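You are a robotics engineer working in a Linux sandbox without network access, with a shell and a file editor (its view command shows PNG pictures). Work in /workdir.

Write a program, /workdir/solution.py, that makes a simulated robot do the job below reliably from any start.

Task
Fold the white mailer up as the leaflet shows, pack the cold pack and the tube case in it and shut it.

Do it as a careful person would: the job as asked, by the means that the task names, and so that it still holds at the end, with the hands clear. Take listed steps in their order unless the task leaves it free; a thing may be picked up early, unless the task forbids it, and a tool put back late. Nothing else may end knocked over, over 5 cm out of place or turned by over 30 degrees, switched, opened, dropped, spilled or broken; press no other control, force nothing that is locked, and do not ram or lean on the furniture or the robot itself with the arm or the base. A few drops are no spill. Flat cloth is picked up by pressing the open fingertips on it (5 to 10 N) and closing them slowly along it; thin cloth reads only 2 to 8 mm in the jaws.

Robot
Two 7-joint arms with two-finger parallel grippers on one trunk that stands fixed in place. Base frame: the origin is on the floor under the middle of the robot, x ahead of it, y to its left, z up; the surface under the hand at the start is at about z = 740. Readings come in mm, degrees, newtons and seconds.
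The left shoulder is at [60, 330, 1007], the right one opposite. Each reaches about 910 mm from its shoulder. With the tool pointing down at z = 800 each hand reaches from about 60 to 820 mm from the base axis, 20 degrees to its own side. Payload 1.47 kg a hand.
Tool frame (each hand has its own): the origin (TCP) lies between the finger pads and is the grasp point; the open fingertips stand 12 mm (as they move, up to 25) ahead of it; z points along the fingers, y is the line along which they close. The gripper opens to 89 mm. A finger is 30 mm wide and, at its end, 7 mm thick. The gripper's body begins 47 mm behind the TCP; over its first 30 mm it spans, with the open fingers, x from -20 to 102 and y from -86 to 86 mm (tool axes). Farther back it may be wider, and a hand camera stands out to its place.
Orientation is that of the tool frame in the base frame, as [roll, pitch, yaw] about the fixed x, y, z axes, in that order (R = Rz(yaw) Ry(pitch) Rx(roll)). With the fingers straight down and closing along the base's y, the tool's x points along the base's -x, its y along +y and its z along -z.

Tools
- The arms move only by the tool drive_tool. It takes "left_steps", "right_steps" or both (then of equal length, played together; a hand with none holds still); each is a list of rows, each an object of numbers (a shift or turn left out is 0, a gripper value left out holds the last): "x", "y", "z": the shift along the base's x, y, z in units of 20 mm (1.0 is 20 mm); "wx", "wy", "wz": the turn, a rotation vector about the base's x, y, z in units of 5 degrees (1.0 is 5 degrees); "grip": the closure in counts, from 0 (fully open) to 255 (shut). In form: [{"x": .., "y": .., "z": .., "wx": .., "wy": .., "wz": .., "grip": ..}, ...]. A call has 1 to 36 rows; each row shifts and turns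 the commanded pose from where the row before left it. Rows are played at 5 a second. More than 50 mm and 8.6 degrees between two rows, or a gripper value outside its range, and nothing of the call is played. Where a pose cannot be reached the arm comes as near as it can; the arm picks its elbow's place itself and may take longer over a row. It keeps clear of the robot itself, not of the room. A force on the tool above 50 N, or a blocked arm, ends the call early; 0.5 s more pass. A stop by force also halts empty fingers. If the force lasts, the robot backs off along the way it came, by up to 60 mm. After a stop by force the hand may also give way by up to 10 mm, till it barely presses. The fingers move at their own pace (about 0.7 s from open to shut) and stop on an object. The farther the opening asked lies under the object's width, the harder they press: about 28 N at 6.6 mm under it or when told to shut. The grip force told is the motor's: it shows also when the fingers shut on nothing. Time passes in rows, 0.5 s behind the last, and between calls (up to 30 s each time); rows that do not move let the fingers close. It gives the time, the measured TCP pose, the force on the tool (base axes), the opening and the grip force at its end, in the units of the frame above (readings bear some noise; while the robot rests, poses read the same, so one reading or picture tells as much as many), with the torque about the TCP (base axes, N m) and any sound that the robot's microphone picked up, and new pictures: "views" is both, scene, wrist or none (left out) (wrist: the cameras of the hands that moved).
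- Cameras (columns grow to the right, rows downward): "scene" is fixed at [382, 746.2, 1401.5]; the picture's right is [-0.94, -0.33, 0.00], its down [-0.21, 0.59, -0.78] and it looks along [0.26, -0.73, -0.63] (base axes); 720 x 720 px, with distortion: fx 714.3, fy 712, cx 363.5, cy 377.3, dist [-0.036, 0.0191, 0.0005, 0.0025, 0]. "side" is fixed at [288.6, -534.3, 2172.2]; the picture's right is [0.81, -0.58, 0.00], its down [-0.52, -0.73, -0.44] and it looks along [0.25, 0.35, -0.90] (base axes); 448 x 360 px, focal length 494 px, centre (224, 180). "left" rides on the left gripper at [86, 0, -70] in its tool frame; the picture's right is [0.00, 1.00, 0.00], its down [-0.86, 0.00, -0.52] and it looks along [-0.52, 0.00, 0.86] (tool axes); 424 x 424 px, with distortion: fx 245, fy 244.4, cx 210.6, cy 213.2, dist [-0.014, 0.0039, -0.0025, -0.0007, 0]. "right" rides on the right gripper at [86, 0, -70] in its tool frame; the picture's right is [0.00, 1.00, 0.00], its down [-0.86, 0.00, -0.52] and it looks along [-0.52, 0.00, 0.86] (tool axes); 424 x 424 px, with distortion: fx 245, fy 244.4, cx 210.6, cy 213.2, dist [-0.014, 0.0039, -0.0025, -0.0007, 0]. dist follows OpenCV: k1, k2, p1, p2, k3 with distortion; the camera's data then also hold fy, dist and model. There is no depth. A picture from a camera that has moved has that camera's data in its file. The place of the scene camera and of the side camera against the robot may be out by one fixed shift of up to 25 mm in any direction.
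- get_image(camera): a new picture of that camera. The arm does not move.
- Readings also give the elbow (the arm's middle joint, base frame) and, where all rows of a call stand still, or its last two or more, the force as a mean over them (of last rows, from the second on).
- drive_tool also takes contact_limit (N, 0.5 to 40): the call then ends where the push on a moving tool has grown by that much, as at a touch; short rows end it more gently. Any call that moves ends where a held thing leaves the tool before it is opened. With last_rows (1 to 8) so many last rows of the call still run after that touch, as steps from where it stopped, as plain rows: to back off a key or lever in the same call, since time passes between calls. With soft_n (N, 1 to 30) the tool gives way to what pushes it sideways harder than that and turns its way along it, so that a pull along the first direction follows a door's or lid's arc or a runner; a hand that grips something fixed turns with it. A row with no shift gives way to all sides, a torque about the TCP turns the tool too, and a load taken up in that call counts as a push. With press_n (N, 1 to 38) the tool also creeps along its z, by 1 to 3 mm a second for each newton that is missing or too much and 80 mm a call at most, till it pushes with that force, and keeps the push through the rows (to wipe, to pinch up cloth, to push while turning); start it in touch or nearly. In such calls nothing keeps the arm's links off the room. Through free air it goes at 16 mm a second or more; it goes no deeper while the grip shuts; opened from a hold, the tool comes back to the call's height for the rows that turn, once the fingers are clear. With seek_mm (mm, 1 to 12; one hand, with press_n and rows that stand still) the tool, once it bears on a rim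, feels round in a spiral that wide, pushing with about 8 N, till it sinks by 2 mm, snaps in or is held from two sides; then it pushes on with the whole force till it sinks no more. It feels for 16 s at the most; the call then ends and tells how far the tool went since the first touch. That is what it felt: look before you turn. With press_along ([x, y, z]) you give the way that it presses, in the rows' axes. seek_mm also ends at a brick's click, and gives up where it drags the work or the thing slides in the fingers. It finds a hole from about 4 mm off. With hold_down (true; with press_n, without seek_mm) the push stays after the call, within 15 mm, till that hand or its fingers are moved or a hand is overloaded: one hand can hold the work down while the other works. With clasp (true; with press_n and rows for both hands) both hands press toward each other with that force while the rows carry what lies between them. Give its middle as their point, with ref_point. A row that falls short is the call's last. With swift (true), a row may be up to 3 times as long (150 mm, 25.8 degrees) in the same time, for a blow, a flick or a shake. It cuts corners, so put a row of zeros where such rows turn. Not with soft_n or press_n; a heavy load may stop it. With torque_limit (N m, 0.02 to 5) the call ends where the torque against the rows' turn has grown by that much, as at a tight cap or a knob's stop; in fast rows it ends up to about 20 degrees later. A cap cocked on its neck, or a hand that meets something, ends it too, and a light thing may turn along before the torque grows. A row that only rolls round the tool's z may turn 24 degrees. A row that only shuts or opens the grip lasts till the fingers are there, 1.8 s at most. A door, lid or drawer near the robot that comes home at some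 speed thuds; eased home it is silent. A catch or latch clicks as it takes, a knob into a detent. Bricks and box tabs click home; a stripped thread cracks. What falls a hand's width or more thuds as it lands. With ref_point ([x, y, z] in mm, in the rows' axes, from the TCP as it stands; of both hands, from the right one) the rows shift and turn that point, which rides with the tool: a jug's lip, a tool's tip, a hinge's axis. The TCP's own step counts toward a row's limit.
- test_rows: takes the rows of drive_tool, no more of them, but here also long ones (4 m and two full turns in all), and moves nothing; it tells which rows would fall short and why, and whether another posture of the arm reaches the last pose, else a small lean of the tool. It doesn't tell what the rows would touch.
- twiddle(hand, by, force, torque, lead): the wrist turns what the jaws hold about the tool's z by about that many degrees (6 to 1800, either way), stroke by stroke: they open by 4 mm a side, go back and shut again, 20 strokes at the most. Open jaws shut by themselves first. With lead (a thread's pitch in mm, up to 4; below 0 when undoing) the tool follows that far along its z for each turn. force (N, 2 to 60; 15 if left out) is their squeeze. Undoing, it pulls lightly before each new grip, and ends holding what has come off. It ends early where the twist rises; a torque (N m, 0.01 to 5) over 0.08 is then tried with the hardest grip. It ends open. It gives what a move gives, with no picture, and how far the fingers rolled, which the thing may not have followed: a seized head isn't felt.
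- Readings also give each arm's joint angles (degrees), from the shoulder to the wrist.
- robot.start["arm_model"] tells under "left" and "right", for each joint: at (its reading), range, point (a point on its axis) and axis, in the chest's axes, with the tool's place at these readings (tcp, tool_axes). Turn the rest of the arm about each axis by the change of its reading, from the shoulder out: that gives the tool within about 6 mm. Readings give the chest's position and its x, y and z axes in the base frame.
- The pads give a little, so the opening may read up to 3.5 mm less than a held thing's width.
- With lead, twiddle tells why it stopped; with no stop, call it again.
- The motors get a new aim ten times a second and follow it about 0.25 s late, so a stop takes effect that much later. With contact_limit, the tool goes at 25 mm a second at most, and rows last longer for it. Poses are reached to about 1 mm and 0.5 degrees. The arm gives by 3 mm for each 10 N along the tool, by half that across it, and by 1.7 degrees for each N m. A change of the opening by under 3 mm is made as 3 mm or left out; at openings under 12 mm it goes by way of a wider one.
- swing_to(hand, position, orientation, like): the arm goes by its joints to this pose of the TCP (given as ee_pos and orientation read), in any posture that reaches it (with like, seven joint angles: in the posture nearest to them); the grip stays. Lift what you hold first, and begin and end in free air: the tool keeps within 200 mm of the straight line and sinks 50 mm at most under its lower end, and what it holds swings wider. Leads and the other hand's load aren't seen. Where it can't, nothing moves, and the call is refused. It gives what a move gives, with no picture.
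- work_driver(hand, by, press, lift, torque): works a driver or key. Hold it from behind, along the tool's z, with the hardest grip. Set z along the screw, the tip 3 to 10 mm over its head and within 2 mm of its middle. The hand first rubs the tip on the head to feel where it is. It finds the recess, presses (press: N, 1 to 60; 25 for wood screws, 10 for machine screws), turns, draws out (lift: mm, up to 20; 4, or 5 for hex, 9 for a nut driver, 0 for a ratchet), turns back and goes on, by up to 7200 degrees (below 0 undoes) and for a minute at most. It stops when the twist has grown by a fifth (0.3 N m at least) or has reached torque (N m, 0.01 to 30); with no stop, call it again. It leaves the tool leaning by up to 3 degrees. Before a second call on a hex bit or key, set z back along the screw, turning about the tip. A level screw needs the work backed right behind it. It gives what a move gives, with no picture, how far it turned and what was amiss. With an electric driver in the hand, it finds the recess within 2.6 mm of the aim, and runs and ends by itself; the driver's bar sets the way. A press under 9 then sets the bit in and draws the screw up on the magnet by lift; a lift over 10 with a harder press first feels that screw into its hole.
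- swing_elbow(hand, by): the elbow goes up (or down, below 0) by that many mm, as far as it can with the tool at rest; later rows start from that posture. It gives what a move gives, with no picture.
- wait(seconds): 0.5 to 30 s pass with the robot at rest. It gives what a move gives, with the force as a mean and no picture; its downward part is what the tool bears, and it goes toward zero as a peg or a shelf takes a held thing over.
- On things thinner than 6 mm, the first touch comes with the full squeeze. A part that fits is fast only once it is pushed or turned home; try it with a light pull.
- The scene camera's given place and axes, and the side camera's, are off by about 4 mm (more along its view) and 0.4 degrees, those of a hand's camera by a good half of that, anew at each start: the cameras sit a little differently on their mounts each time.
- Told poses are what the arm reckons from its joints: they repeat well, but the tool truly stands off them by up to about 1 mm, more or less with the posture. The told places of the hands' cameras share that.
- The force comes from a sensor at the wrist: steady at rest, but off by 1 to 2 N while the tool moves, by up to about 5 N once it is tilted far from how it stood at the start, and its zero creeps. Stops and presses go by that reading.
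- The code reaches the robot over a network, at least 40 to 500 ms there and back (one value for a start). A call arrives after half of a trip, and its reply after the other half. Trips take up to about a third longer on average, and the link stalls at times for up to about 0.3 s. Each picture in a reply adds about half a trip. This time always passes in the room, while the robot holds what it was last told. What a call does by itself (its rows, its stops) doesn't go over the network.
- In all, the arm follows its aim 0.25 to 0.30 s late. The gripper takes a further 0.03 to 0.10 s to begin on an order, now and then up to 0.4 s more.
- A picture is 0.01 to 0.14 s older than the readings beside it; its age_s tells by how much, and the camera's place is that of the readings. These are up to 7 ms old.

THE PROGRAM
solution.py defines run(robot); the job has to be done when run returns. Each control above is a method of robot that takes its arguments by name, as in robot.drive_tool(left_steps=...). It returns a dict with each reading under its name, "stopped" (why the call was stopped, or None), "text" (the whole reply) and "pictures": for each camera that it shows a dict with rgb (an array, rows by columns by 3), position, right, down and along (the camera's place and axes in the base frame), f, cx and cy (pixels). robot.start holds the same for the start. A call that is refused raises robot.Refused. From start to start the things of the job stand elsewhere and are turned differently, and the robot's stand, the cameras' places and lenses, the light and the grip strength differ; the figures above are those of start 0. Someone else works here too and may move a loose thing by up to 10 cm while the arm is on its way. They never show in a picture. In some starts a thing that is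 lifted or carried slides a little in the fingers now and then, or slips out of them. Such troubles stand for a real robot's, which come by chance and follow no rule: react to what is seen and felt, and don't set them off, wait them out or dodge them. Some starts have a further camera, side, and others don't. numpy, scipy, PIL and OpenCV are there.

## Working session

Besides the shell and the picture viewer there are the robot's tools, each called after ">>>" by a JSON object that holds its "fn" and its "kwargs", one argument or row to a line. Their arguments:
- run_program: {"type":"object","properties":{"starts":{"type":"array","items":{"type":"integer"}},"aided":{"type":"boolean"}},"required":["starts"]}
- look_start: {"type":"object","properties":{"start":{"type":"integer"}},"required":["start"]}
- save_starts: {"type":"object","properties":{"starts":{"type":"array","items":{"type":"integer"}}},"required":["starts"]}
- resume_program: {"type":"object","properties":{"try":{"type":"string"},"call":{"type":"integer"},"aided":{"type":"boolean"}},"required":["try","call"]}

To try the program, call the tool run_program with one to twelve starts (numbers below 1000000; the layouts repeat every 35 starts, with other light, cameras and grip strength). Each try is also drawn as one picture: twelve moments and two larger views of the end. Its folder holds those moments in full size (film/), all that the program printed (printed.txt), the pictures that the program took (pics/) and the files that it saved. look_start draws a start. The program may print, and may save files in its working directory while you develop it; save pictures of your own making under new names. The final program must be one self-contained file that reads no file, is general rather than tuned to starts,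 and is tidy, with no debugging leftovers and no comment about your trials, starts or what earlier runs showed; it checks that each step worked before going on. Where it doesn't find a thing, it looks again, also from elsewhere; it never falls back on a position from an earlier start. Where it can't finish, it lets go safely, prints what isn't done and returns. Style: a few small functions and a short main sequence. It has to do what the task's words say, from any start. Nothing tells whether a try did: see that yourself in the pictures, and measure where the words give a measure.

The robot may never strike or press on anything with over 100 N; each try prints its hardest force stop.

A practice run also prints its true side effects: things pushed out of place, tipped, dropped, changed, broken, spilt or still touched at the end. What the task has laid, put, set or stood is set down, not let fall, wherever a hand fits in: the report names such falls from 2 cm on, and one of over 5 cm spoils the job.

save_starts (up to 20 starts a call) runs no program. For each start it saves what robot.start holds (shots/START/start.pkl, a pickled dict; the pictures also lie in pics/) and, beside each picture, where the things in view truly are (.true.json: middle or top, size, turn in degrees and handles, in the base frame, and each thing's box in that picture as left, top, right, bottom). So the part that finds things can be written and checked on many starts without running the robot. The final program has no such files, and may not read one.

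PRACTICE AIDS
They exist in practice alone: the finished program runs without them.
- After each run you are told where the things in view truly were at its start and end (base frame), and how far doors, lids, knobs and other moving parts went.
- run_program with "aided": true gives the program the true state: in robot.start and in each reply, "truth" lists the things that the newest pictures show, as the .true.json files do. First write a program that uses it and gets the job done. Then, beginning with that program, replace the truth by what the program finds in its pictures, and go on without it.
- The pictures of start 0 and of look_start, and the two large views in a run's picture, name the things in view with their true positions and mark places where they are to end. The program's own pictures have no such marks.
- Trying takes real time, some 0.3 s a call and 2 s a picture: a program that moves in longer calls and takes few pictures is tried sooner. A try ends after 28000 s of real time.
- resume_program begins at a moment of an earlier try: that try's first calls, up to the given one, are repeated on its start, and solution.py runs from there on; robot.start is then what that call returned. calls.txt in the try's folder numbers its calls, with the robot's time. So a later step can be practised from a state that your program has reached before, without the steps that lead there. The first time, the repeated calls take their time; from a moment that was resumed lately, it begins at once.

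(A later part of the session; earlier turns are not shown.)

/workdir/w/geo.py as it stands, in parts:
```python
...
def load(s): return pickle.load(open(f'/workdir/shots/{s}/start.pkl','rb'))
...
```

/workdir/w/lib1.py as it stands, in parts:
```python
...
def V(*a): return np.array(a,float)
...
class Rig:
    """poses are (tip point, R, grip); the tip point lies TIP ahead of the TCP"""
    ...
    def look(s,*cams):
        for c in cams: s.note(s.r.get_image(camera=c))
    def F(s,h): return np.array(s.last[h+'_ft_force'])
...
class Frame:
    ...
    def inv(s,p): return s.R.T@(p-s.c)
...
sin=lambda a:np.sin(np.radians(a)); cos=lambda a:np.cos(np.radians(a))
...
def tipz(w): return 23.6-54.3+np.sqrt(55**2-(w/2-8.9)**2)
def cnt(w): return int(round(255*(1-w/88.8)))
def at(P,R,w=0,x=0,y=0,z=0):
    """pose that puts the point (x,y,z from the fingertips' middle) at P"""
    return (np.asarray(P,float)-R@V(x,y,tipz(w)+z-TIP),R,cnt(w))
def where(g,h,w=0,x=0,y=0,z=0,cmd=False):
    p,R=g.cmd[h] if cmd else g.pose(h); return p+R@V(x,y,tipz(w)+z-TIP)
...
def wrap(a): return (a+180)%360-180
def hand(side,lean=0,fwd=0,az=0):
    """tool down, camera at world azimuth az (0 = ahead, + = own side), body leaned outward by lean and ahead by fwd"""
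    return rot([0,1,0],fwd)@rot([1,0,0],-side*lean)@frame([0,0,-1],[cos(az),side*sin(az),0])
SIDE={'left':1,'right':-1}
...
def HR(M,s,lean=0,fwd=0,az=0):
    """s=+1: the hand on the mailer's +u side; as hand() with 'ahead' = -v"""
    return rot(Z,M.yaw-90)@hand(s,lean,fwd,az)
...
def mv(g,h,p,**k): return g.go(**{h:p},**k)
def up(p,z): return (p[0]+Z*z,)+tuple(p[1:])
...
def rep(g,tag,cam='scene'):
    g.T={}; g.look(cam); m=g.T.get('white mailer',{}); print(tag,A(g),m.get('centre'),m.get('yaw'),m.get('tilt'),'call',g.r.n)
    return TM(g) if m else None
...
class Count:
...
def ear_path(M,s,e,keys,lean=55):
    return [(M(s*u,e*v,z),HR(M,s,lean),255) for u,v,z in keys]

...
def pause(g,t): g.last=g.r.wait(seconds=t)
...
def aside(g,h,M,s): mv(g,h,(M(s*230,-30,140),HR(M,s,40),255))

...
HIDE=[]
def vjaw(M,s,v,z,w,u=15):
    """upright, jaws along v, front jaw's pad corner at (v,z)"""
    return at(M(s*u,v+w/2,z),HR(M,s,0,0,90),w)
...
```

```bash
cd /workdir; cat w/lib1.py
```

```text
import numpy as np, cv2
from scipy.spatial.transform import Rotation as Rot
np.set_printoptions(precision=1, suppress=True, linewidth=200)
HANDS=('left','right')
def unit(v):
    v=np.asarray(v,float); return v/np.linalg.norm(v)
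def frame(z,x):
    z=unit(z); x=np.asarray(x,float); x=unit(x-z*(x@z)); return np.c_[x,np.cross(z,x),z]
DOWN=frame([0,0,-1],[-1,0,0])
def rot(axis,deg): return Rot.from_rotvec(unit(axis)*np.radians(deg)).as_matrix()
def rvec(R): return np.degrees(Rot.from_matrix(R).as_rotvec())
def V(*a): return np.array(a,float)
TIP=24.0
class Rig:
    """poses are (tip point, R, grip); the tip point lies TIP ahead of the TCP"""
    def __init__(s,robot):
        s.r=robot; s.last=robot.start; s.cmd={}; s.T={}; s.strict=True
        s.sync(); s.note()
    def pose(s,h):
        R=Rot.from_euler('xyz',s.last[h+'_orientation'],degrees=True).as_matrix()
        return np.array(s.last[h+'_ee_pos'],float)+R[:,2]*TIP,R
    def sync(s,hs=HANDS):
        for h in hs: s.cmd[h]=s.pose(h)
    def note(s,l=None):
        for t in (l or s.last).get('truth',[]) or []: s.T[t['name'].replace('white mailer ','')]=t
    def look(s,*cams):
        for c in cams: s.note(s.r.get_image(camera=c))
    def F(s,h): return np.array(s.last[h+'_ft_force'])
    def show(s,tag='',hs=HANDS,M=None):
        l=s.last
        print(tag,'t',l['time_s'],'stop',l['stopped'])
        for h in hs:
            p,R=s.pose(h); F=s.F(h); c=s.cmd[h][0]
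            if M is not None: p=M.inv(p); F=M.R.T@F; c=M.inv(c)
            print('  ',h,p,'cmd',c,'F',F,'w',l[h+'_grip_width'],np.round(l[h+'_joint angles']).astype(int))
    def angles(s,tag=''):
        ab=lambda n:''.join(w[0] for w in n.split()).upper() if n!='lid' else 'LID'
        m=s.T.get('white mailer',{})
        print(tag,m.get('centre'),m.get('yaw'),m.get('tilt'),' '.join(f"{ab(n)}={t['now']:.0f}" for n,t in sorted(s.T.items()) if 'now' in t and abs(t['now'])>0.6))
    def go(s,left=None,right=None,step=40,turn=8,n=1,**kw):
        """each of left/right: a pose or a list of poses (equal lengths)"""
        W={h:(t if isinstance(t,list) else [t]) for h,t in(('left',left),('right',right)) if t is not None}
        K=max(map(len,W.values())); cur={h:s.cmd[h] for h in W}; P={h:[] for h in W}
        for k in range(K):
            D={}; m=n
            for h,w in W.items():
                t=w[min(k,len(w)-1)]; p,R=cur[h]
                dp=np.asarray(t[0],float)-p; dw=rvec(t[1]@R.T); D[h]=(dp,dw,t[2] if len(t)>2 else None)
                m=max(m,int(np.ceil(max(np.linalg.norm(dp)/step,np.linalg.norm(dw)/turn)-1e-6)))
            for h,(dp,dw,g) in D.items():
                p,R=cur[h]
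                for i in range(1,m+1): P[h].append((p+dp*i/m,Rot.from_rotvec(np.radians(dw*i/m)).as_matrix()@R,g))
                cur[h]=P[h][-1][:2]
        N=len(next(iter(P.values())))
        a=0
        while a<N:
            args={}
            for h in P:
                rows=[]; p,R=s.cmd[h]
                for q,Q,g in P[h][a:a+36]:
                    d=(q-Q[:,2]*TIP)-(p-R[:,2]*TIP)
                    row=dict(zip(('x','y','z','wx','wy','wz'),map(float,np.r_[d/20,rvec(Q@R.T)/5])))
                    if g is not None: row['grip']=int(g)
                    rows.append(row); p,R=q,Q
                args[h+'_steps']=rows; s.cmd[h]=(p,R)
            s.last=s.r.drive_tool(**args,**kw); s.note()
            short=[l for l in s.last['text'].split('\n') if 'reach' in l or 'sound' in l or 'heard' in l or 'click' in l]
            if short: print('!!',short)
            if s.last['stopped'] and 'as much as was asked' not in s.last['stopped']: print('STOP',s.last['stopped'])
            if s.last['stopped'] and 'left the tool' in s.last['stopped']:
                import re; a+=int(re.search(r'row (\d+)',s.last['stopped']).group(1))-1; s.sync(P); continue
            a+=36
            if s.last['stopped'] or any('reach' in l for l in short):
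                s.sync(P)
                if s.strict and not (s.last['stopped'] and 'as much as was asked' in s.last['stopped']): s.show('ABORT'); raise SystemExit
                break
        return s.last
    def swing(s,h,p,R,like=None):
        kw={} if like is None else dict(like=[float(x) for x in like])
        s.last=s.r.swing_to(hand=h,position=[float(x) for x in np.asarray(p)-R[:,2]*TIP],orientation=[float(x) for x in Rot.from_matrix(R).as_euler('xyz',degrees=True)],**kw)
        s.cmd[h]=(np.asarray(p,float),R)
class Frame:
    def __init__(s,c,yaw):
        s.c=V(c[0],c[1],740); s.yaw=yaw; s.R=rot([0,0,1],yaw)
    def __call__(s,u,v,z): return s.c+s.R@V(u,v,z)
    def inv(s,p): return s.R.T@(p-s.c)
    def d(s,*a): return s.R@V(*a)
def true_frame(g):
    T=g.T; m=T['white mailer']; a=np.radians(m['yaw'])
    if 'left outer wall' in T and 'right outer wall' in T:
        d=np.array(T['right outer wall']['pivot'])-T['left outer wall']['pivot']; 
        return Frame(m['centre'],0.5*(m['yaw']+m['yaw']+(np.degrees(np.arctan2(d[1],d[0]))-m['yaw']+180)%360-180))
    return Frame(m['centre'],m['yaw'])
def tool(M,az,lean=0,toward=0):
    """camera side at azimuth az in the mailer frame (0=+u, 90=+v); body leaned by lean toward azimuth 'toward'"""
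    R=frame([0,0,-1],[np.cos(np.radians(az)),np.sin(np.radians(az)),0])
    t=np.radians(toward)
    if lean: R=rot([-np.sin(t),np.cos(t),0],lean)@R
    return M.R@R
def rv(a,t):
    K=np.array([[0,-a[2],a[1]],[a[2],0,-a[0]],[-a[1],a[0],0]]); return np.eye(3)+np.sin(t)*K+(1-np.cos(t))*K@K
def home(g):
    g.swing('left',V(520,330,950),frame([0,0,-1],[0,1,0]),like=[0,0,0,110,0,70,90])
    g.swing('right',V(520,-330,950),frame([0,0,-1],[0,-1,0]),like=[0,0,0,110,0,70,90])
    g.go(left=g.cmd['left']+(255,),right=g.cmd['right']+(255,),n=2)
sin=lambda a:np.sin(np.radians(a)); cos=lambda a:np.cos(np.radians(a))
def hold(g,h,p,R,force=15):
    g.go(**{h:(p,R)})
    g.go(**{h:(p-V(0,0,25),R)},step=3,contact_limit=2)
    g.go(**{h:g.cmd[h]},n=5,press_n=force,hold_down=True,press_along=[0,0,-1])

def tipz(w): return 23.6-54.3+np.sqrt(55**2-(w/2-8.9)**2)
def cnt(w): return int(round(255*(1-w/88.8)))
def at(P,R,w=0,x=0,y=0,z=0):
    """pose that puts the point (x,y,z from the fingertips' middle) at P"""
    return (np.asarray(P,float)-R@V(x,y,tipz(w)+z-TIP),R,cnt(w))
def where(g,h,w=0,x=0,y=0,z=0,cmd=False):
    p,R=g.cmd[h] if cmd else g.pose(h); return p+R@V(x,y,tipz(w)+z-TIP)
Z=V(0,0,1)
def wrap(a): return (a+180)%360-180
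def hand(side,lean=0,fwd=0,az=0):
    """tool down, camera at world azimuth az (0 = ahead, + = own side), body leaned outward by lean and ahead by fwd"""
    return rot([0,1,0],fwd)@rot([1,0,0],-side*lean)@frame([0,0,-1],[cos(az),side*sin(az),0])
SIDE={'left':1,'right':-1}
def mailer(g,*cams):
    g.look(*cams); return true_frame(g)
def stroke(g,M,shift,turn,r=95,N=5):
    shift=V(shift[0],shift[1],0); c=M(15*np.sign(M.R[0,0])*(abs(turn)<25),0,3)-0.21*shift
    def P(h,f,z=0):
        Q=rot(Z,turn*(f-0.5)); return (c+shift*f+Q@V(0,SIDE[h]*r,z),Q@hand(SIDE[h],10))
    g.go(**{h:[P(h,0,70),P(h,0,12),P(h,0,3)] for h in HANDS})
    g.go(**{h:g.cmd[h] for h in HANDS},n=4,press_n=N,press_along=[0,0,-1])
    n=max(2,int(abs(turn)/6)+1)
    g.go(**{h:[P(h,i/n,3) for i in range(1,n+1)] for h in HANDS},step=6,press_n=N,press_along=[0,0,-1])
    g.go(**{h:(g.cmd[h][0]+V(0,0,110),g.cmd[h][1]) for h in HANDS},views='wrist'); g.sync()
def TM(g): return Frame(g.T['white mailer']['centre'],g.T['white mailer']['yaw'])
LIKE={'left':[-20,20,0,110,0,70,0],'right':[20,20,0,110,0,70,0]}
def HR(M,s,lean=0,fwd=0,az=0):
    """s=+1: the hand on the mailer's +u side; as hand() with 'ahead' = -v"""
    return rot(Z,M.yaw-90)@hand(s,lean,fwd,az)
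def A(g,*names):
    ab=lambda n:''.join(w[0] for w in n.split()).upper() if n!='lid' else 'LID'
    return ' '.join(f"{ab(n)}={t['now']:.0f}" for n,t in sorted(g.T.items()) if 'now' in t and abs(t["now"])>2.5 and ab(n) not in HIDE and (not names or ab(n) in names))
OUT=np.array([(7,0),(13,8),(-7,0),(-13,8)],float)   # finger outline: (toward panel, behind tip)
def lean_R(M,out,beta,cam):
    """tool in the plane of 'out' (mailer frame, 2d) and z; its body stands at elevation beta from 'out'; camera toward cam (world)"""
    o=M.d(out[0],out[1],0); t=np.cross(Z,o); return frame(-(o*cos(beta)+Z*sin(beta)),t*np.sign(t@cam))
def push_pose(M,hinge,out,L,th,beta,cam,back=22,floor=2.5,tilt=0):
    o=M.d(out[0],out[1],0); H=M(hinge[0],hinge[1],1.5)
    e=o*cos(th)+Z*sin(th); n=-o*sin(th)+Z*cos(th); b=o*cos(beta)+Z*sin(beta); m=-o*sin(beta)+Z*cos(beta)
    if th<beta: p=H+L*e-1.5*n-13*m-(back+8)*b
    else:
        s=max((a*m+c*b for a,c in OUT),key=lambda q:q@n); p=H+(L-back)*e-1.5*n-s
    low=min((p+a*m+c*b)[2] for a,c in OUT); p=p+Z*max(0,M.c[2]+floor-low)
    return (p,lean_R(M,out,beta,cam),255)
def flick(g,h,M,hinge,out,L,pre,top,side=0):
    o=M.d(out[0],out[1],0); t=np.cross(Z,o); H=M(hinge[0],hinge[1],0)+t*side; R=frame(-Z,o)
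    P=lambda r,z: at(H+o*r+Z*z,R,0,-15); W=lambda:(where(g,h,0,-15)-H)
    go=lambda p,**k:g.go(**{h:p},**k)
    go([P(L+12,40),P(L+12,5)]); f0=g.F(h); go(P(L+12,-2.5),step=3); z0=W()[2]; f1=g.F(h)-f0
    r=L-3
    while True:
        go([P(r+8,z0-0.3),P(r,z0-0.3)],step=5); f=(g.F(h)-f0); e=W()@o
        if f@o>2.5 or r<L-14: break
        r-=3
    print('flick z0 %.1f edge %.1f r %.1f z %.1f'%(z0,e,r,W()[2]),f1,M.R.T@f)
    go([P(e-pre,z0)]+[P((e-pre)*cos(a),z0+(e-pre)*sin(a)) for a in np.arange(5,top+1,5)],step=12)
    print('  top',M.R.T@(g.F(h)-f0))
    return P

AHEAD=V(1,0,0)
def hand_at(M,out): return 'left' if M.d(out[0],out[1],0)[1]>0 else 'right'
def other(h): return 'left' if h=='right' else 'right'
def like(h,az=0,lean=0): s=SIDE[h]; return [-20*s,20,0,110,s*lean,60,s*az]
def mv(g,h,p,**k): return g.go(**{h:p},**k)
def up(p,z): return (p[0]+Z*z,)+tuple(p[1:])
def press(g,h,p,R,force=18,high=70):
    low=min((R@V(x,y,0))[2] for x in(-15,15) for y in(-7,7))
    mv(g,h,[(p+Z*high,R,255),(p+Z*(10-low),R)]); mv(g,h,(p+Z*(-low),R),step=5)
    mv(g,h,g.cmd[h],n=5,press_n=force,hold_down=True,press_along=[0,0,-1])
def release(g,h,z=70,back=0):
    p,R=g.cmd[h]; mv(g,h,[(p+Z*15,R),(p+Z*z-R[:,2]*back,R)],step=15); g.sync([h])
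def rep(g,tag,cam='scene'):
    g.T={}; g.look(cam); m=g.T.get('white mailer',{}); print(tag,A(g),m.get('centre'),m.get('yaw'),m.get('tilt'),'call',g.r.n)
    return TM(g) if m else None
def sweep(g,h,M,hinge,out,L,a,b,beta=lambda t:50,back=22,enter=0,leave=0,floor=2.5,**k):
    S=lambda t: push_pose(M,hinge,out,L,t,beta(t),AHEAD,back,floor); o=M.d(out[0],out[1],0)
    P=[S(t) for t in np.linspace(a,b,1+int(abs(b-a))//5)]
    if enter: mv(g,h,[(P[0][0]+o*enter+Z*(60+max(0,740-P[0][0][2])),P[0][1],255),(P[0][0]+o*enter,P[0][1])])
    if leave: P.append((P[-1][0]+o*leave,P[-1][1]))
    mv(g,h,P,step=20,**k)
class Count:
    def __init__(s,r,n=0): s._r=r; s.n=n; s.start=r.start; s.Refused=r.Refused
    def __getattr__(s,k):
        def f(**a): s.n+=1; return getattr(s._r,k)(**a)
        return f

def path(g,h,M,hinge,out,keys,enter=0,leave=0,**k):
    """keys: (angle, reach L, beta, lane); poses are filled in every 5 degrees or 20 mm"""
    K=np.array(keys,float); o=M.d(out[0],out[1],0); t=np.abs(V(out[1],out[0])); Q=[K[0]]
    for a,b in zip(K,K[1:]):
        n=int(np.ceil(max(np.abs(b-a)/V(5,20,8,20)))); Q+=[a+(b-a)*i/n for i in range(1,n+1)]
    P=[push_pose(M,V(*hinge)+t*lane,out,L,th,beta,AHEAD,20,k.get('floor',-99)) for th,L,beta,lane in Q]; k.pop('floor',0)
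    if enter: mv(g,h,[(P[0][0]+o*enter+Z*(60+max(0,740-P[0][0][2])),P[0][1],255),(P[0][0]+o*enter,P[0][1])])
    if leave: P.append((P[-1][0]+o*leave,P[-1][1]))
    mv(g,h,P,step=20,**k)

def wall_pose(M,s,lean=0,z=30,lift=0):
    return (M(35*s,-54,z+lift),HR(M,s,lean,0,90),255)
def grip_wall(g,h,M,s,lean=0):
    R=HR(M,s,lean,0,90); P=lambda z,v,w:(M(35*s+(z-30)*np.tan(np.radians(lean))*s,v,z),R,cnt(w))
    mv(g,h,[P(100,-57,40),P(30,-57,40)],step=25); mv(g,h,P(30,-54,0),n=5); mv(g,h,P(30,-54,0),n=2)
    print('grip',g.last[h+'_grip_width'],M.R.T@g.F(h))
    return M
def carry(g,h,M,N,s,lean=0):
    n=int(max(abs(wrap(N.yaw-M.yaw))/5,np.linalg.norm(N.c-M.c)/20))+1
    F=lambda f:Frame(M.c+(N.c-M.c)*f,M.yaw+wrap(N.yaw-M.yaw)*f)
    mv(g,h,[wall_pose(F(i/n),s,lean,lift=6) for i in range(n+1)]+[wall_pose(N,s,lean)])
def hold_here(g,h,force=10): mv(g,h,g.cmd[h],n=5,press_n=force,hold_down=True,press_along=[0,0,-1])
def ear_path(M,s,e,keys,lean=55):
    return [(M(s*u,e*v,z),HR(M,s,lean),255) for u,v,z in keys]

def jaw(M,s,r,z,beta,w,v=-5):
    """pose with the inner jaw's pad corner at (r,z), body at elevation beta from outward"""
    R=HR(M,s,90-beta); m=M.d(-s*sin(beta),0,cos(beta))
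    return at(M(s*r,v,z)-m*w/2,R,w)
def lift_side(g,holder,h,M,sh,s,lean=0):
    S=push_pose(M,(s*93.2,-25),(s,0),129,18,50,AHEAD,20); o=M.d(s,0,0)
    mv(g,h,[(S[0]+o*45+Z*60,S[1],255),(S[0]+o*45,S[1])])
    mv(g,holder,wall_pose(M,sh,lean,lift=55),step=15); rep(g,'lifted')
    mv(g,h,S,step=15); mv(g,holder,wall_pose(M,sh,lean),step=15); hold_here(g,holder); rep(g,'lowered')

def pause(g,t): g.last=g.r.wait(seconds=t)
def long_walls(g,M,s,edge):
    lid=hand_at(M,(0,1)); fr=other(lid)
    lane=lambda v:(edge-32-M(0,v,0)[0])/M.R[0,0]
    g.swing(fr,M(0,-60,130),hand(SIDE[fr],45),like=like(fr,0,45)); g.swing(lid,M(lane(278),320,110),hand(SIDE[lid],40),like=like(lid,0,40))
    press(g,fr,M(-15*s,-38,3),hand(SIDE[fr],50),20); M=rep(g,'held'); u=lane(278)
    path(g,lid,M,(0,54),(0,1),[(-4,223,50,u),(10,223,50,u),(45,223,50,-20*s),(100,223,50,-20*s),(105,72,50,-20*s),(145,72,50,-20*s)],enter=40); rep(g,'over %s'%(M.R.T@g.F(lid)))
    pause(g,30)
    path(g,lid,M,(0,54),(0,1),[(145,72,50,-20*s),(95,72,50,-20*s),(95,223,50,-20*s),(70,223,50,-20*s)],leave=30); M=rep(g,'rest')
    release(g,fr,90,60); mv(g,lid,up(g.cmd[lid],120))
    R=hand(SIDE[lid],3); mv(g,lid,(M(15*s,8,300),R))
    press(g,lid,M(15*s,8,3),R,20,100); M=rep(g,'held'); u=lane(-116)
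    path(g,fr,M,(0,-54),(0,-1),[(-5,63,50,u),(35,63,50,u),(80,63,50,-30*s),(144,70,50,-30*s)],enter=40); rep(g,'over %s'%(M.R.T@g.F(fr)))
    pause(g,30)
    path(g,fr,M,(0,-54),(0,-1),[(144,70,50,-30*s),(72,63,50,-30*s)],leave=30); M=rep(g,'rest')
    release(g,lid,120); return rep(g,'free')
BACK_EAR=[(135,110,100),(124,95,16),(122,70,16),(116,50,16),(95,32,16),(74,10,16),(56,24,16),(54,30,16),(60,5,25),(130,0,110)]
FRONT_EAR=[(135,85,100),(124,82,16),(122,65,16),(116,46,16),(95,30,16),(74,8,16),(56,22,16),(54,25,16),(60,5,25),(130,0,110)]
def ears(g,h,M,s):
    for e,keys in((-1,FRONT_EAR),(1,BACK_EAR)):
        P=ear_path(M,s,e,keys); mv(g,h,P[:2]); mv(g,h,P[2:8],step=10); rep(g,'ear over'); mv(g,h,P[8:],step=20)
    rep(g,'ears')
def push_back(g,h,M,s,t=10):
    R=HR(M,s,55); mv(g,h,[(M(s*150,125,110),R),(M(s*150,125,60),R),(M(s*70,115,30),R)]); mv(g,h,(M(s*70,68,30),R),step=8); rep(g,'pushed %s'%(M.R.T@g.F(h))); pause(g,t)
    mv(g,h,[(M(s*70,110,30),R),(M(s*150,120,60),R),(M(s*200,60,110),R)],step=15); rep(g,'back wall')
def roll(g,h,M,s):
    path(g,h,M,(s*93.2,0),(s,0),[(18,129,50,-25),(60,129,50,-20),(90,125,50,-5)]); rep(g,'90 %s'%(M.R.T@g.F(h)))
    for k in [(73,91,60,20),(56,81,68,48),(53,68,72,48),(53,50,78,45),(54,32,85,43),(66,28,90,30),(76,28,90,20),(85,28,90,10)]:
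        mv(g,h,jaw(M,s,*k),step=6,n=3); rep(g,'%s %s %s'%(k,M.R.T@g.F(h),g.last[h+'_grip_width']))
    mv(g,h,g.cmd[h]+(255,),n=4); rep(g,'shut %s %s'%(M.R.T@g.F(h),g.last[h+'_grip_width']))

def roll(g,h,M,s):
    path(g,h,M,(s*93.2,0),(s,0),[(18,129,50,-25),(60,129,50,-20),(90,125,50,-5)])
    mv(g,h,[jaw(M,s,*k) for k in [(73,91,60,20),(56,81,68,48),(53,68,72,48),(53,50,78,45),(54,34,85,43),(62,22,90,34),(72,20,90,24),(79,21,90,17),(85,23,90,10)]],step=6,n=3)
    mv(g,h,g.cmd[h]+(255,),n=4); rep(g,'shut %s %s'%(M.R.T@g.F(h),g.last[h+'_grip_width']))
    for i in range(4):
        mv(g,h,up(g.cmd[h],-4),n=3); print('  seat',M.R.T@g.F(h))
        if 'click' in g.last['text']: break
    mv(g,h,g.cmd[h]+(cnt(35),),n=4); mv(g,h,up(g.cmd[h],90)); rep(g,'rolled')
def let_go(g,h,M,s):
    mv(g,h,g.cmd[h]+(cnt(35),),n=4); mv(g,h,up(g.cmd[h],90)); g.sync([h]); aside(g,h,M,s)
def aside(g,h,M,s): mv(g,h,(M(s*230,-30,140),HR(M,s,40),255))

def flap_pose(M,s,th,u,w,r=36):
    e=M.d(0,-sin(th),cos(th))
    return at(M(s*u,57,169)+e*r,frame(M.d(-s,0,0),e),w)
def flap(g,h,M,s,top=120):
    mv(g,h,[flap_pose(M,s,0,150,45),flap_pose(M,s,0,60,45)],step=30); mv(g,h,flap_pose(M,s,0,60,0),n=6); rep(g,'flap grip %s'%g.last[h+'_grip_width'])
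    mv(g,h,[flap_pose(M,s,t,60,0) for t in np.linspace(0,top,16)]); rep(g,'flap over %s'%(M.R.T@g.F(h)))
    mv(g,h,[flap_pose(M,s,t,60,0) for t in np.linspace(top,70,7)]); mv(g,h,flap_pose(M,s,70,60,25),n=3); mv(g,h,flap_pose(M,s,70,170,25)); rep(g,'flap rest')
WING=[(175,30,135),(165,105,122),(122,100,122),(118,70,122),(112,48,122),(90,28,122),(66,10,122),(44,24,122),(34,42,122),(40,0,122),(150,-10,130)]
def wing(g,h,M,s):
    P=ear_path(M,s,1,WING,80); mv(g,h,P[:3]); mv(g,h,P[3:9],step=10); rep(g,'wing over %s'%(M.R.T@g.F(h))); mv(g,h,P[9:],step=20); rep(g,'wing')
HIDE=[]

def vjaw(M,s,v,z,w,u=15):
    """upright, jaws along v, front jaw's pad corner at (v,z)"""
    return at(M(s*u,v+w/2,z),HR(M,s,0,0,90),w)
def flatten(g,h,M,s,t=30):
    mv(g,h,[(M(s*200,10,230),HR(M,s,40,0,45),cnt(50)),vjaw(M,s,17,235,50),vjaw(M,s,17,200,50)])
    mv(g,h,[vjaw(M,s,*k) for k in [(17,165,50),(20,150,45),(30,136,32),(42,130,18),(52,130,8)]],step=6,n=3); rep(g,'v %s'%g.last[h+'_grip_width'])
    mv(g,h,g.cmd[h]+(255,),n=4); rep(g,'flat %s %s'%(g.last[h+'_grip_width'],M.R.T@g.F(h))); pause(g,t)
def lid_pose(M,s,a,r=85,u=15,lean=0):
    return (M(s*u,54,64.3)+M.d(0,-sin(a),cos(a))*r+M.d(0,cos(a),sin(a))*1.5+M.d(0,15*(a<89),0),HR(M,s,lean),255)

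def lid_pose(M,s,a,r=80,u=40):
    return (M(s*u,54+15,64.3+6)+M.d(0,-sin(a),cos(a))*r+M.d(0,cos(a),sin(a))*1.5,HR(M,s,55),255)

def rim_hold(g,h,M,s,force=16):
    R=HR(M,s,12,0,90); P=lambda z:at(M(s*88.5,0,z),R,40,-15)
    mv(g,h,[P(130),P(74)]); mv(g,h,P(67),step=4); hold_here(g,h,force)
def shut_pose(M,s,a,r,w,u=10):
    """upright; the back jaw's pad corner lies on the lid at r from its hinge"""
    p=M(s*u,54,64.3)+M.d(0,-sin(a),cos(a))*r+M.d(0,cos(a),sin(a))*1.5
    return at(p-M.d(0,w/2,0),HR(M,s,0,0,90),w)
```

```bash
cd /workdir; diff w/lib1.py runs/045_start3/solution.py; diff w/lib1.py runs/043_start3/solution.py | tail -40; cat runs/045_start3/printed.txt; ls runs/045_start3 runs/045_start3/film; ls w
```

```text
307a308,320
> 
> def run(robot):
>     HIDE.extend('LBE LFE LIW LOW LWT RBE RFE RIW ROW RWT'.split())
>     g=Rig(Count(robot,215)); M=Frame((513,-7),90); s=-1; h='right'
>     def R(t):
>         g.T={}; g.look('scene','side'); print(t,A(g),M.R.T@g.F(h),M.R.T@g.F('left'),g.T['white mailer']['centre'],g.T['white mailer']['yaw'],g.r.n); return TM(g)
>     mv(g,'left',g.cmd['left']+(cnt(30),),n=4); p,Q=g.cmd['left']; mv(g,'left',[(p-Q[:,2]*55,Q),(M(150,-70,130),Q)]); M=R('free')
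>     rim_hold(g,'left',M,1); M=R('held')
>     P=shut_pose(M,s,-6,80,80); mv(g,h,[up(P,80),P])
>     mv(g,h,[shut_pose(M,s,a,80,80) for a in range(0,31,5)],step=10); R(30)
>     for k in ((40,65,70),(48,52,54),(54,52,50),(60,52,49),(66,52,49),(72,52,50),(80,60,62),(86,70,62),(90,75,62),(93,75,62)):
>         mv(g,h,shut_pose(M,s,*k),step=5,n=3); R(k)
>     mv(g,h,up(g.cmd[h],120),step=15); R('free'); pause(g,20); R('later')
298,307c298,310
< def lid_pose(M,s,a,r=80,u=40):
<     return (M(s*u,54+15,64.3+6)+M.d(0,-sin(a),cos(a))*r+M.d(0,cos(a),sin(a))*1.5,HR(M,s,55),255)
< 
< def rim_hold(g,h,M,s,force=16):
<     R=HR(M,s,12,0,90); P=lambda z:at(M(s*88.5,0,z),R,40,-15)
<     mv(g,h,[P(130),P(74)]); mv(g,h,P(67),step=4); hold_here(g,h,force)
< def shut_pose(M,s,a,r,w,u=10):
<     """upright; the back jaw's pad corner lies on the lid at r from its hinge"""
<     p=M(s*u,54,64.3)+M.d(0,-sin(a),cos(a))*r+M.d(0,cos(a),sin(a))*1.5
<     return at(p-M.d(0,w/2,0),HR(M,s,0,0,90),w)
---
> def run(robot):
>     HIDE.extend('LBE LFE LIW LOW LWT RBE RFE RIW ROW RWT'.split())
>     g=Rig(Count(robot,205)); M=Frame((514,-6),90); s=-1; h='right'
>     def R(t):
>         g.T={}; g.look('scene','side','left'); print(t,A(g),M.R.T@g.F(h),g.T['white mailer']['centre'],g.r.n)
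>     flatten(g,h,M,s); mv(g,h,[vjaw(M,s,10,150,55),vjaw(M,s,10,230,55)],step=10); R('rest')
>     mv(g,h,(M(-15,110,230),HR(M,s,0),255)); mv(g,h,(M(-15,90,150),HR(M,s,0),255))
>     mv(g,h,[lid_pose(M,s,a) for a in range(0,31,5)],step=15); R(30)
>     mv(g,'left',g.cmd['left']+(cnt(30),),n=4); p,Q=g.cmd['left']; mv(g,'left',[(p-Q[:,2]*70,Q),(M(230,-60,140),Q)])
>     for a in (45,55,65,75,85,89,92):
>         mv(g,h,lid_pose(M,s,a),step=6); R(a)
>     mv(g,h,up(g.cmd[h],-5),n=2); R('more')
>     mv(g,h,up(g.cmd[h],120),step=15); R('free'); pause(g,20); R('later')
free BW=89 FW=90 LLW=93 RLW=90 TF=104 [-0.3  0.1 -0.6] [ 0.4 -0.2 -0.3] [508.0, 0.0, 741.0] 94.0 219
held BW=89 FW=90 LLW=93 RLW=90 TF=104 [-0.4 -0.2 -0.6] [ 3.7  4.7 16.7] [509.0, 0.0, 741.0] 94.0 224
30 BW=91 FW=90 LLW=93 LID=26 RLW=90 TF=104 [0.2 2.5 1. ] [ 2.3  2.1 15.4] [510.0, 0.0, 741.0] 95.0 228
(40, 65, 70) BW=91 FW=90 LLW=93 LID=36 TF=104 [-0.1  1.2  2.5] [ 2.1  2.1 15.1] [510.0, 0.0, 741.0] 95.0 231
(48, 52, 54) BW=91 FW=90 LLW=93 LID=44 TF=111 [-0.6 -0.1  3. ] [ 2.1  2.  15. ] [510.0, 0.0, 741.0] 94.0 234
(54, 52, 50) BW=91 FW=90 LLW=93 LID=49 TF=115 [-1.1  0.4  4.1] [ 2.6  2.  14.9] [510.0, 0.0, 741.0] 94.0 237
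(60, 52, 49) BW=91 FW=90 LLW=93 LID=56 TF=119 [-0.6  1.3  3.6] [ 2.7  1.9 15.2] [510.0, 0.0, 741.0] 94.0 240
STOP stopped in row 3 (right hand): the held thing left the tool; the commanded pose is now the measured one
(66, 52, 49) BW=91 FW=90 LLW=93 LID=62 TF=118 [-2.2  0.6  4.5] [ 2.4  1.8 14.8] [510.0, 0.0, 741.0] 94.0 244
(72, 52, 50) BW=91 FW=90 LLW=93 LID=66 TF=114 [-3.2  1.6  7.1] [ 2.5  1.6 15. ] [510.0, 0.0, 741.0] 94.0 247
(80, 60, 62) BW=91 FW=90 LLW=93 LID=78 TF=103 [-0.5  2.3  2.2] [ 2.2  1.5 14.7] [511.0, 0.0, 741.0] 95.0 250
(86, 70, 62) BW=91 FW=90 LLW=93 LID=85 TF=103 [-0.5  1.5  1.5] [ 1.6  1.7 16.1] [511.0, 0.0, 741.0] 95.0 253
(90, 75, 62) BW=91 FW=90 LLW=93 LID=90 TF=103 [-0.1  1.1  1.5] [ 1.5  1.6 15.9] [511.0, 0.0, 741.0] 95.0 256
(93, 75, 62) BW=91 FW=90 LLW=93 LID=92 TF=103 [ 0.1 -0.1  3. ] [ 1.5  1.6 16.1] [511.0, 0.0, 741.0] 95.0 259
free BW=91 FW=90 LLW=93 LID=61 TF=106 [-0.6 -0.1 -0.6] [ 1.6  1.7 15.8] [511.0, 0.0, 741.0] 95.0 262
later BW=91 FW=90 LLW=93 LID=59 TF=106 [-0.3 -0.2 -0.7] [ 1.5  1.4 15.5] [511.0, -1.0, 741.0] 95.0 265
runs/045_start3:
calls.txt
film
film.png
pics
printed.txt
solution.py

runs/045_start3/film:
00_533s.png
01_538s.png
02_550s.png
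03_553s.png
04_559s.png
05_562s.png
06_569s.png
07_572s.png
08_577s.png
09_580s.png
10_606s.png
11_607s.png
a.png
geo.py
grip.py
kin.py
lib0.py
lib1.py
m.png
mont.py
o2.py
ortho1.py
summ.py
```

```bash
cd /workdir; python3 -c "
import json
d=json.load(open('shots/3/pics/000_scene.true.json')) if False else None
import glob
print(glob.glob('shots/3/*'),glob.glob('shots/3/pics/*'))
"; cat shots/3/pics/000_scene.true.json | head -150
```

```text
['shots/3/start.pkl', 'shots/3/pics'] ['shots/3/pics/000_scene.png', 'shots/3/pics/000_left.json', 'shots/3/pics/000_left.png', 'shots/3/pics/000_side.true.json', 'shots/3/pics/000_scene.json', 'shots/3/pics/000_scene.true.json', 'shots/3/pics/000_right.true.json', 'shots/3/pics/000_right.png', 'shots/3/pics/000_left.true.json', 'shots/3/pics/000_side.json', 'shots/3/pics/000_right.json', 'shots/3/pics/000_side.png']
{"time_s": 0.0, "things": [{"name": "white mailer", "centre": [531.0, 42.0, 741.0], "size": [186.0, 108.0, 3.0], "yaw": -79.0, "tilt": 0, "foot_top_z": [740.0, 743.0], "box": [328, 433, 470, 577]}, {"name": "cold pack", "centre": [663.0, 307.0, 748.0], "size": [111.0, 55.0, 17.0], "yaw": -65.0, "tilt": 0, "foot_top_z": [740.0, 757.0], "box": [137, 544, 211, 636]}, {"name": "white mailer inside", "top": [535.0, 43.0, 743.0], "size": [142.0, 81.0], "yaw": -79.0}, {"name": "tube case", "centre": [711.0, -303.0, 751.0], "size": [125.0, 48.0, 22.0], "yaw": -125.0, "tilt": 0, "foot_top_z": [740.0, 762.0], "box": [397, 266, 484, 311]}]}
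```

```bash
cd /workdir; python3 w/mont.py 400 4 runs/045_start3/film/0[4-9]*.png runs/045_start3/film/1*.png; ls runs/045_start3/pics | tail -12; cat w/mont.py
```

```text
308_scene.json
308_scene.png
309_side.json
309_side.png
311_scene.json
311_scene.png
312_side.json
312_side.png
314_scene.json
314_scene.png
315_side.json
315_side.png
import sys
from PIL import Image, ImageDraw
def mont(files,out='/workdir/w/m.png',size=None,cols=4):
    ims=[Image.open(f).convert('RGB') for f in files]
    if size: ims=[i.resize((size,int(size*i.height/i.width)),Image.LANCZOS) for i in ims]
    w=max(i.width for i in ims); h=max(i.height for i in ims); cols=min(cols,len(ims))
    W=Image.new('RGB',(w*cols,h*((len(ims)+cols-1)//cols)))
    for k,i in enumerate(ims):
        ImageDraw.Draw(i).text((3,3),files[k].split('/')[-1],fill=(255,255,0)); W.paste(i,(w*(k%cols),h*(k//cols)))
    W.save(out)
if __name__=='__main__':
    mont(sys.argv[3:],size=int(sys.argv[1]),cols=int(sys.argv[2]))
```

View /workdir/w/m.png

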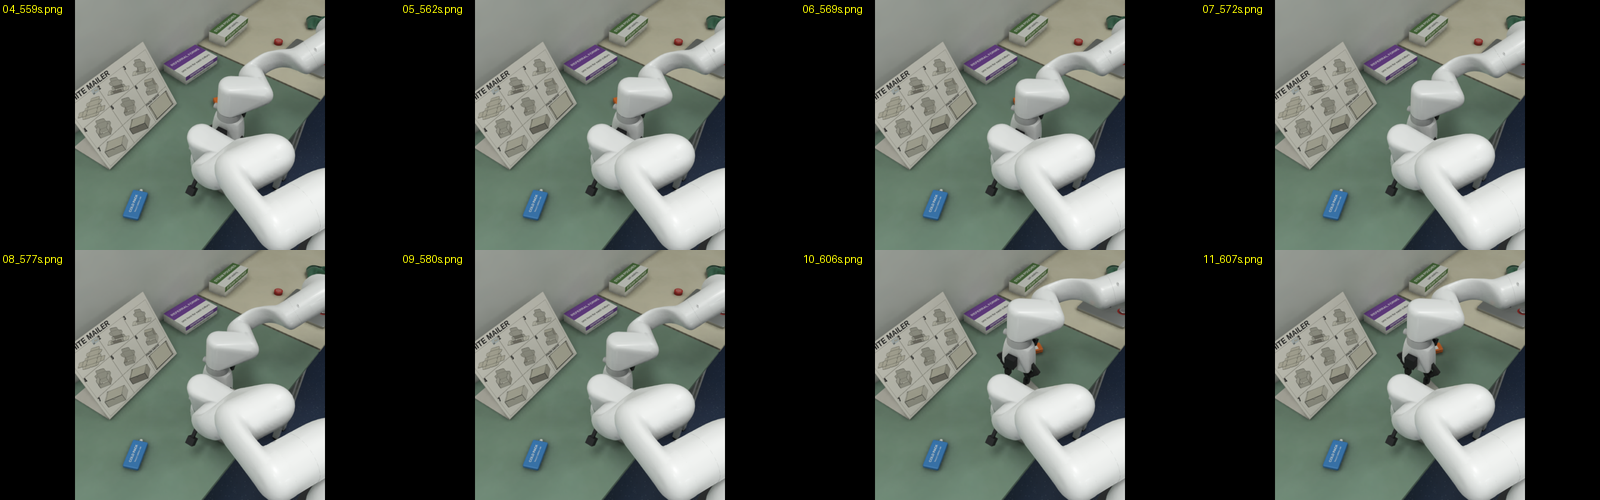

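```bash
cd /workdir
cat >> w/lib1.py <<'EOF'

def lid_back(g,h,M,s,top=63,t=0):
    R=HR(M,s,80)
    def P(a,r=58):
        c=V(54,64.3)+r*V(sin(a),cos(a))-6*V(cos(a),-sin(a))
        return (M(s*34,c[0]-15,c[1]+11*min(1,a/10)),R,255)
    mv(g,h,ear_path(M,s,1,[(175,-10,135),(90,-10,122),(66,5,122),(44,24,122),(34,40,122)],80),step=20)
    mv(g,h,[P(a) for a in range(10,top+1,4)],step=10); rep(g,'lid back %s'%(M.R.T@g.F(h)))
    if t: pause(g,t)
    mv(g,h,[P(a) for a in range(top-8,15,-8)]+ear_path(M,s,1,[(40,0,135),(150,-10,140)],80),step=20); rep(g,'lid rest')
def pack(g,h,name,s,zt,zf):
    g.T={}; g.look('scene'); t=g.T[name]; c=V(*t['centre'][:2],740); w=t['size'][1]
    az=wrap((t['yaw']*SIDE[h]-45)*2)/2+45
    R=hand(SIDE[h],0,0,az); print(name,t['centre'],t['yaw'],az)
    mv(g,h,[up(g.cmd[h],120),at(c+Z*200,R,80),at(c+Z*60,R,80)]); mv(g,h,at(c+Z*(zt+tipz(80)-tipz(w)),R,80),step=15)
    mv(g,h,g.cmd[h]+(cnt(w-8),),n=5); print('grip',g.last[h+'_grip_width'],g.F(h))
    mv(g,h,up(g.cmd[h][:2],160)); M=rep(g,'lifted %s'%g.F(h))
    P=lambda z,v=-2:at(M(0,v,z),HR(M,s,0,0,90),w)[:2]
    mv(g,h,[P(170,-10),P(100,-6),P(70)],step=30); g.look(h); rep(g,'over %s'%(M.R.T@g.F(h)))
    mv(g,h,P(zf+zt),step=5,contact_limit=4); print('down',g.last['stopped'],M.inv(where(g,h,w)),M.R.T@g.F(h)); g.look('side',h)
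    if g.last['stopped']: mv(g,h,up(g.cmd[h],4))
    mv(g,h,g.cmd[h]+(cnt(w+4),),n=4); print('open',M.R.T@g.F(h)); mv(g,h,[P(100,-6),P(200,-10)],step=20); g.look(h); rep(g,'packed'); print(g.T.get(name))
    aside(g,h,M,s)
def v_pose(M,s,a,th,d,u=10):
    """upright; the front jaw's corner bends the flap to th at d from its hinge, the back jaw's corner holds the lid at a"""
    e=lambda t:V(-sin(t),cos(t)); n=lambda t:V(cos(t),sin(t)); H=V(54,64.3)
    f=H+104.7*e(a)+d*e(a+th)+1.5*n(a+th)
    b=H[0]-(f[1]-H[1])*np.tan(np.radians(a))+1.5/cos(a)
    return vjaw(M,s,f[0],f[1],min(86,b-f[0]),u)
EOF
cat w/lib1.py > solution.py; cat >> solution.py <<'EOF'

def run(robot):
    HIDE.extend('LBE LFE LIW LOW LWT RBE RFE RIW ROW RWT'.split())
    g=Rig(Count(robot,205)); M=Frame((514,-6),90); s=-1; h='right'
    lid_back(g,h,M,s); aside(g,h,M,s)
    mv(g,'left',g.cmd['left']+(cnt(30),),n=4); p,Q=g.cmd['left']; mv(g,'left',[(p-Q[:,2]*55,Q),(M(170,-70,130),Q)]); M=rep(g,'free')
    pack(g,'left','cold pack',1,6,3)
    pack(g,'right','tube case',-1,8,20)
EOF
```

```text
(no output)
```

>>> {"fn": "resume_program", "kwargs": {
  "try": "042_start3",
  "call": 205,
  "aided": true
}}

```text
start 3: the program ran to its end; ended at 566 s after 44 calls; force stops 0; side effects: none; picture: runs/046_start3/film.png
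truly, at the start (base frame, mm): white mailer middle [531.0, 42.0, 741.0], turned -79.0 degrees; cold pack middle [663.0, 307.0, 748.0], turned -65.0 degrees; white mailer inside top [535.0, 43.0, 743.0], turned -79.0 degrees; tube case middle [711.0, -303.0, 751.0], turned -125.0 degrees
truly, at the end (base frame, mm): white mailer middle [507.0, -4.0, 741.0], turned 91.0 degrees; cold pack middle [509.0, -3.0, 751.0], turned -88.0 degrees; white mailer inside top [503.0, -4.0, 743.0], turned 91.0 degrees; tube case middle [510.0, -7.0, 771.0], turned -89.0 degrees; white mailer left wall top middle [508.0, -94.0, 805.0], turned to 79.9 degrees (shut 90.0, open 0.0); white mailer right wall top middle [505.0, 86.0, 805.0], turned to 79.9 degrees (shut 90.0, open 0.0); white mailer right lid wing middle [449.0, 76.0, 862.0], turned to 92.7 degrees (shut 90.0, open 0.0); white mailer left lid wing middle [451.0, -82.0, 862.0], turned to 102.0 degrees (shut 90.0, open 0.0); white mailer left outer wall middle [508.0, -97.0, 773.0], turned to 89.6 degrees (shut 90.0, open 0.0); white mailer left front ear middle [538.0, -93.0, 772.0], turned to 89.5 degrees (shut 90.0, open 0.0); white mailer right outer wall middle [505.0, 90.0, 773.0], turned to 89.6 degrees (shut 90.0, open 0.0); white mailer left inner wall middle [508.0, -90.0, 775.0], turned to 99.3 degrees (shut 90.0, open 0.0); white mailer right inner wall middle [505.0, 83.0, 775.0], turned to 99.3 degrees (shut 90.0, open 0.0); white mailer left back ear middle [477.0, -94.0, 772.0], turned to 89.5 degrees (shut 90.0, open 0.0); white mailer right back ear middle [475.0, 86.0, 772.0], turned to 89.5 degrees (shut 90.0, open 0.0); white mailer lid middle [429.0, -5.0, 852.0], turned to -23.9 degrees (shut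 90.0, open 0.0)
truly, parts that move: white mailer front wall turns from 90 (shut) to 0 (open) degrees: 90.6 at the start, 89.6 to 90.6 on the way, 89.6 at the end; white mailer right inner wall turns from 90 (shut) to 0 (open) degrees: 99.4 at the start, 99.3 to 99.4 on the way, 99.3 at the end; white mailer right wall top turns from 90 (shut) to 0 (open) degrees: 79.8 at the start, 79.8 to 79.9 on the way, 79.9 at the end; white mailer right outer wall turns from 90 (shut) to 0 (open) degrees: 89.6 at the start, 89.6 to 89.6 on the way, 89.6 at the end; white mailer right back ear turns from 90 (shut) to 0 (open) degrees: 89.5 at the start, 89.5 to 89.5 on the way, 89.5 at the end; white mailer left lid wing turns from 90 (shut) to 0 (open) degrees: 93.1 at the start, 93.1 to 172 on the way, 102 at the end; white mailer left wall top turns from 90 (shut) to 0 (open) degrees: 79.9 at the start, 79.9 to 79.9 on the way, 79.9 at the end; white mailer right lid wing turns from 90 (shut) to 0 (open) degrees: 92.9 at the start, 92.7 to 92.9 on the way, 92.7 at the end
lid back [-1.5 -0.8  3.6] BW=85 FW=91 LLW=172 LID=-50 RLW=93 TF=58 [513.0, -6.0, 741.0] 89.0 0 call 208
lid rest BW=89 FW=91 LLW=102 LID=-24 RLW=93 TF=58 [513.0, -7.0, 741.0] 90.0 0 call 210
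free BW=89 FW=91 LLW=102 LID=-24 RLW=93 TF=58 [514.0, -3.0, 741.0] 91.0 0 call 214
cold pack [663.0, 307.0, 748.0] -65.0 115.0
grip 55.1 [-7.2  0.4 23.6]
lifted [ 0.2  0.2 -1. ] BW=89 FW=91 LLW=102 LID=-24 RLW=93 TF=58 [514.0, -3.0, 741.0] 91.0 0 call 220
over [ 0.2 -0.4 -0.9] BW=89 FW=91 LLW=102 LID=-24 RLW=93 TF=59 [514.0, -3.0, 741.0] 91.0 0 call 223
down stopped in row 12 (left hand): the force on the tool changed by as much as was asked; the commanded pose now lies on the row's line, as far along as the tool got [-0.8  1.  18.2] [ 0.5 -0.4 -0.5]
open [-0.  -1.   0.7]
packed BW=89 FW=90 LLW=102 LID=-24 RLW=93 TF=59 [508.0, -4.0, 741.0] 91.0 0 call 231
{'name': 'cold pack', 'centre': [510.0, -3.0, 751.0], 'size': [111.0, 55.0, 17.0], 'yaw': -88.0, 'tilt': 0, 'foot_top_z': [743.0, 760.0]}
tube case [711.0, -303.0, 751.0] -125.0 125.0
grip 47.9 [-3.9  0.2 12.7]
lifted [-0.4  0.1 -1.4] BW=89 FW=90 LID=-24 RLW=93 TF=59 [508.0, -4.0, 741.0] 91.0 0 call 238
over [-0.5 -0.1 -1.3] BW=89 FW=90 LLW=102 LID=-24 RLW=93 [508.0, -4.0, 741.0] 91.0 0 call 241
down None [ 0.7 -2.7 26.9] [-0.2 -0.8 -0.5]
open [-0.2 -0.4  0. ]
packed BW=89 FW=90 LLW=102 LID=-24 RLW=93 TF=59 [507.0, -4.0, 741.0] 91.0 0 call 248
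{'name': 'tube case', 'centre': [510.0, -7.0, 771.0], 'size': [125.0, 48.0, 22.0], 'yaw': -89.0, 'tilt': 0, 'foot_top_z': [760.0, 782.0]}
```

```bash
cd /workdir; ls runs/046_start3/pics | tail -30 | grep png | tr '\n' ' '; python3 w/mont.py 420 4 $(ls runs/046_start3/pics/*left.png runs/046_start3/pics/*right.png runs/046_start3/pics/*side.png | sort | tail -8)
```

```text
267_scene.png 269_left.png 270_scene.png 272_side.png 273_left.png 277_left.png 278_scene.png 280_scene.png 285_scene.png 287_right.png 288_scene.png 290_side.png 291_right.png 294_right.png 295_scene.png 
```

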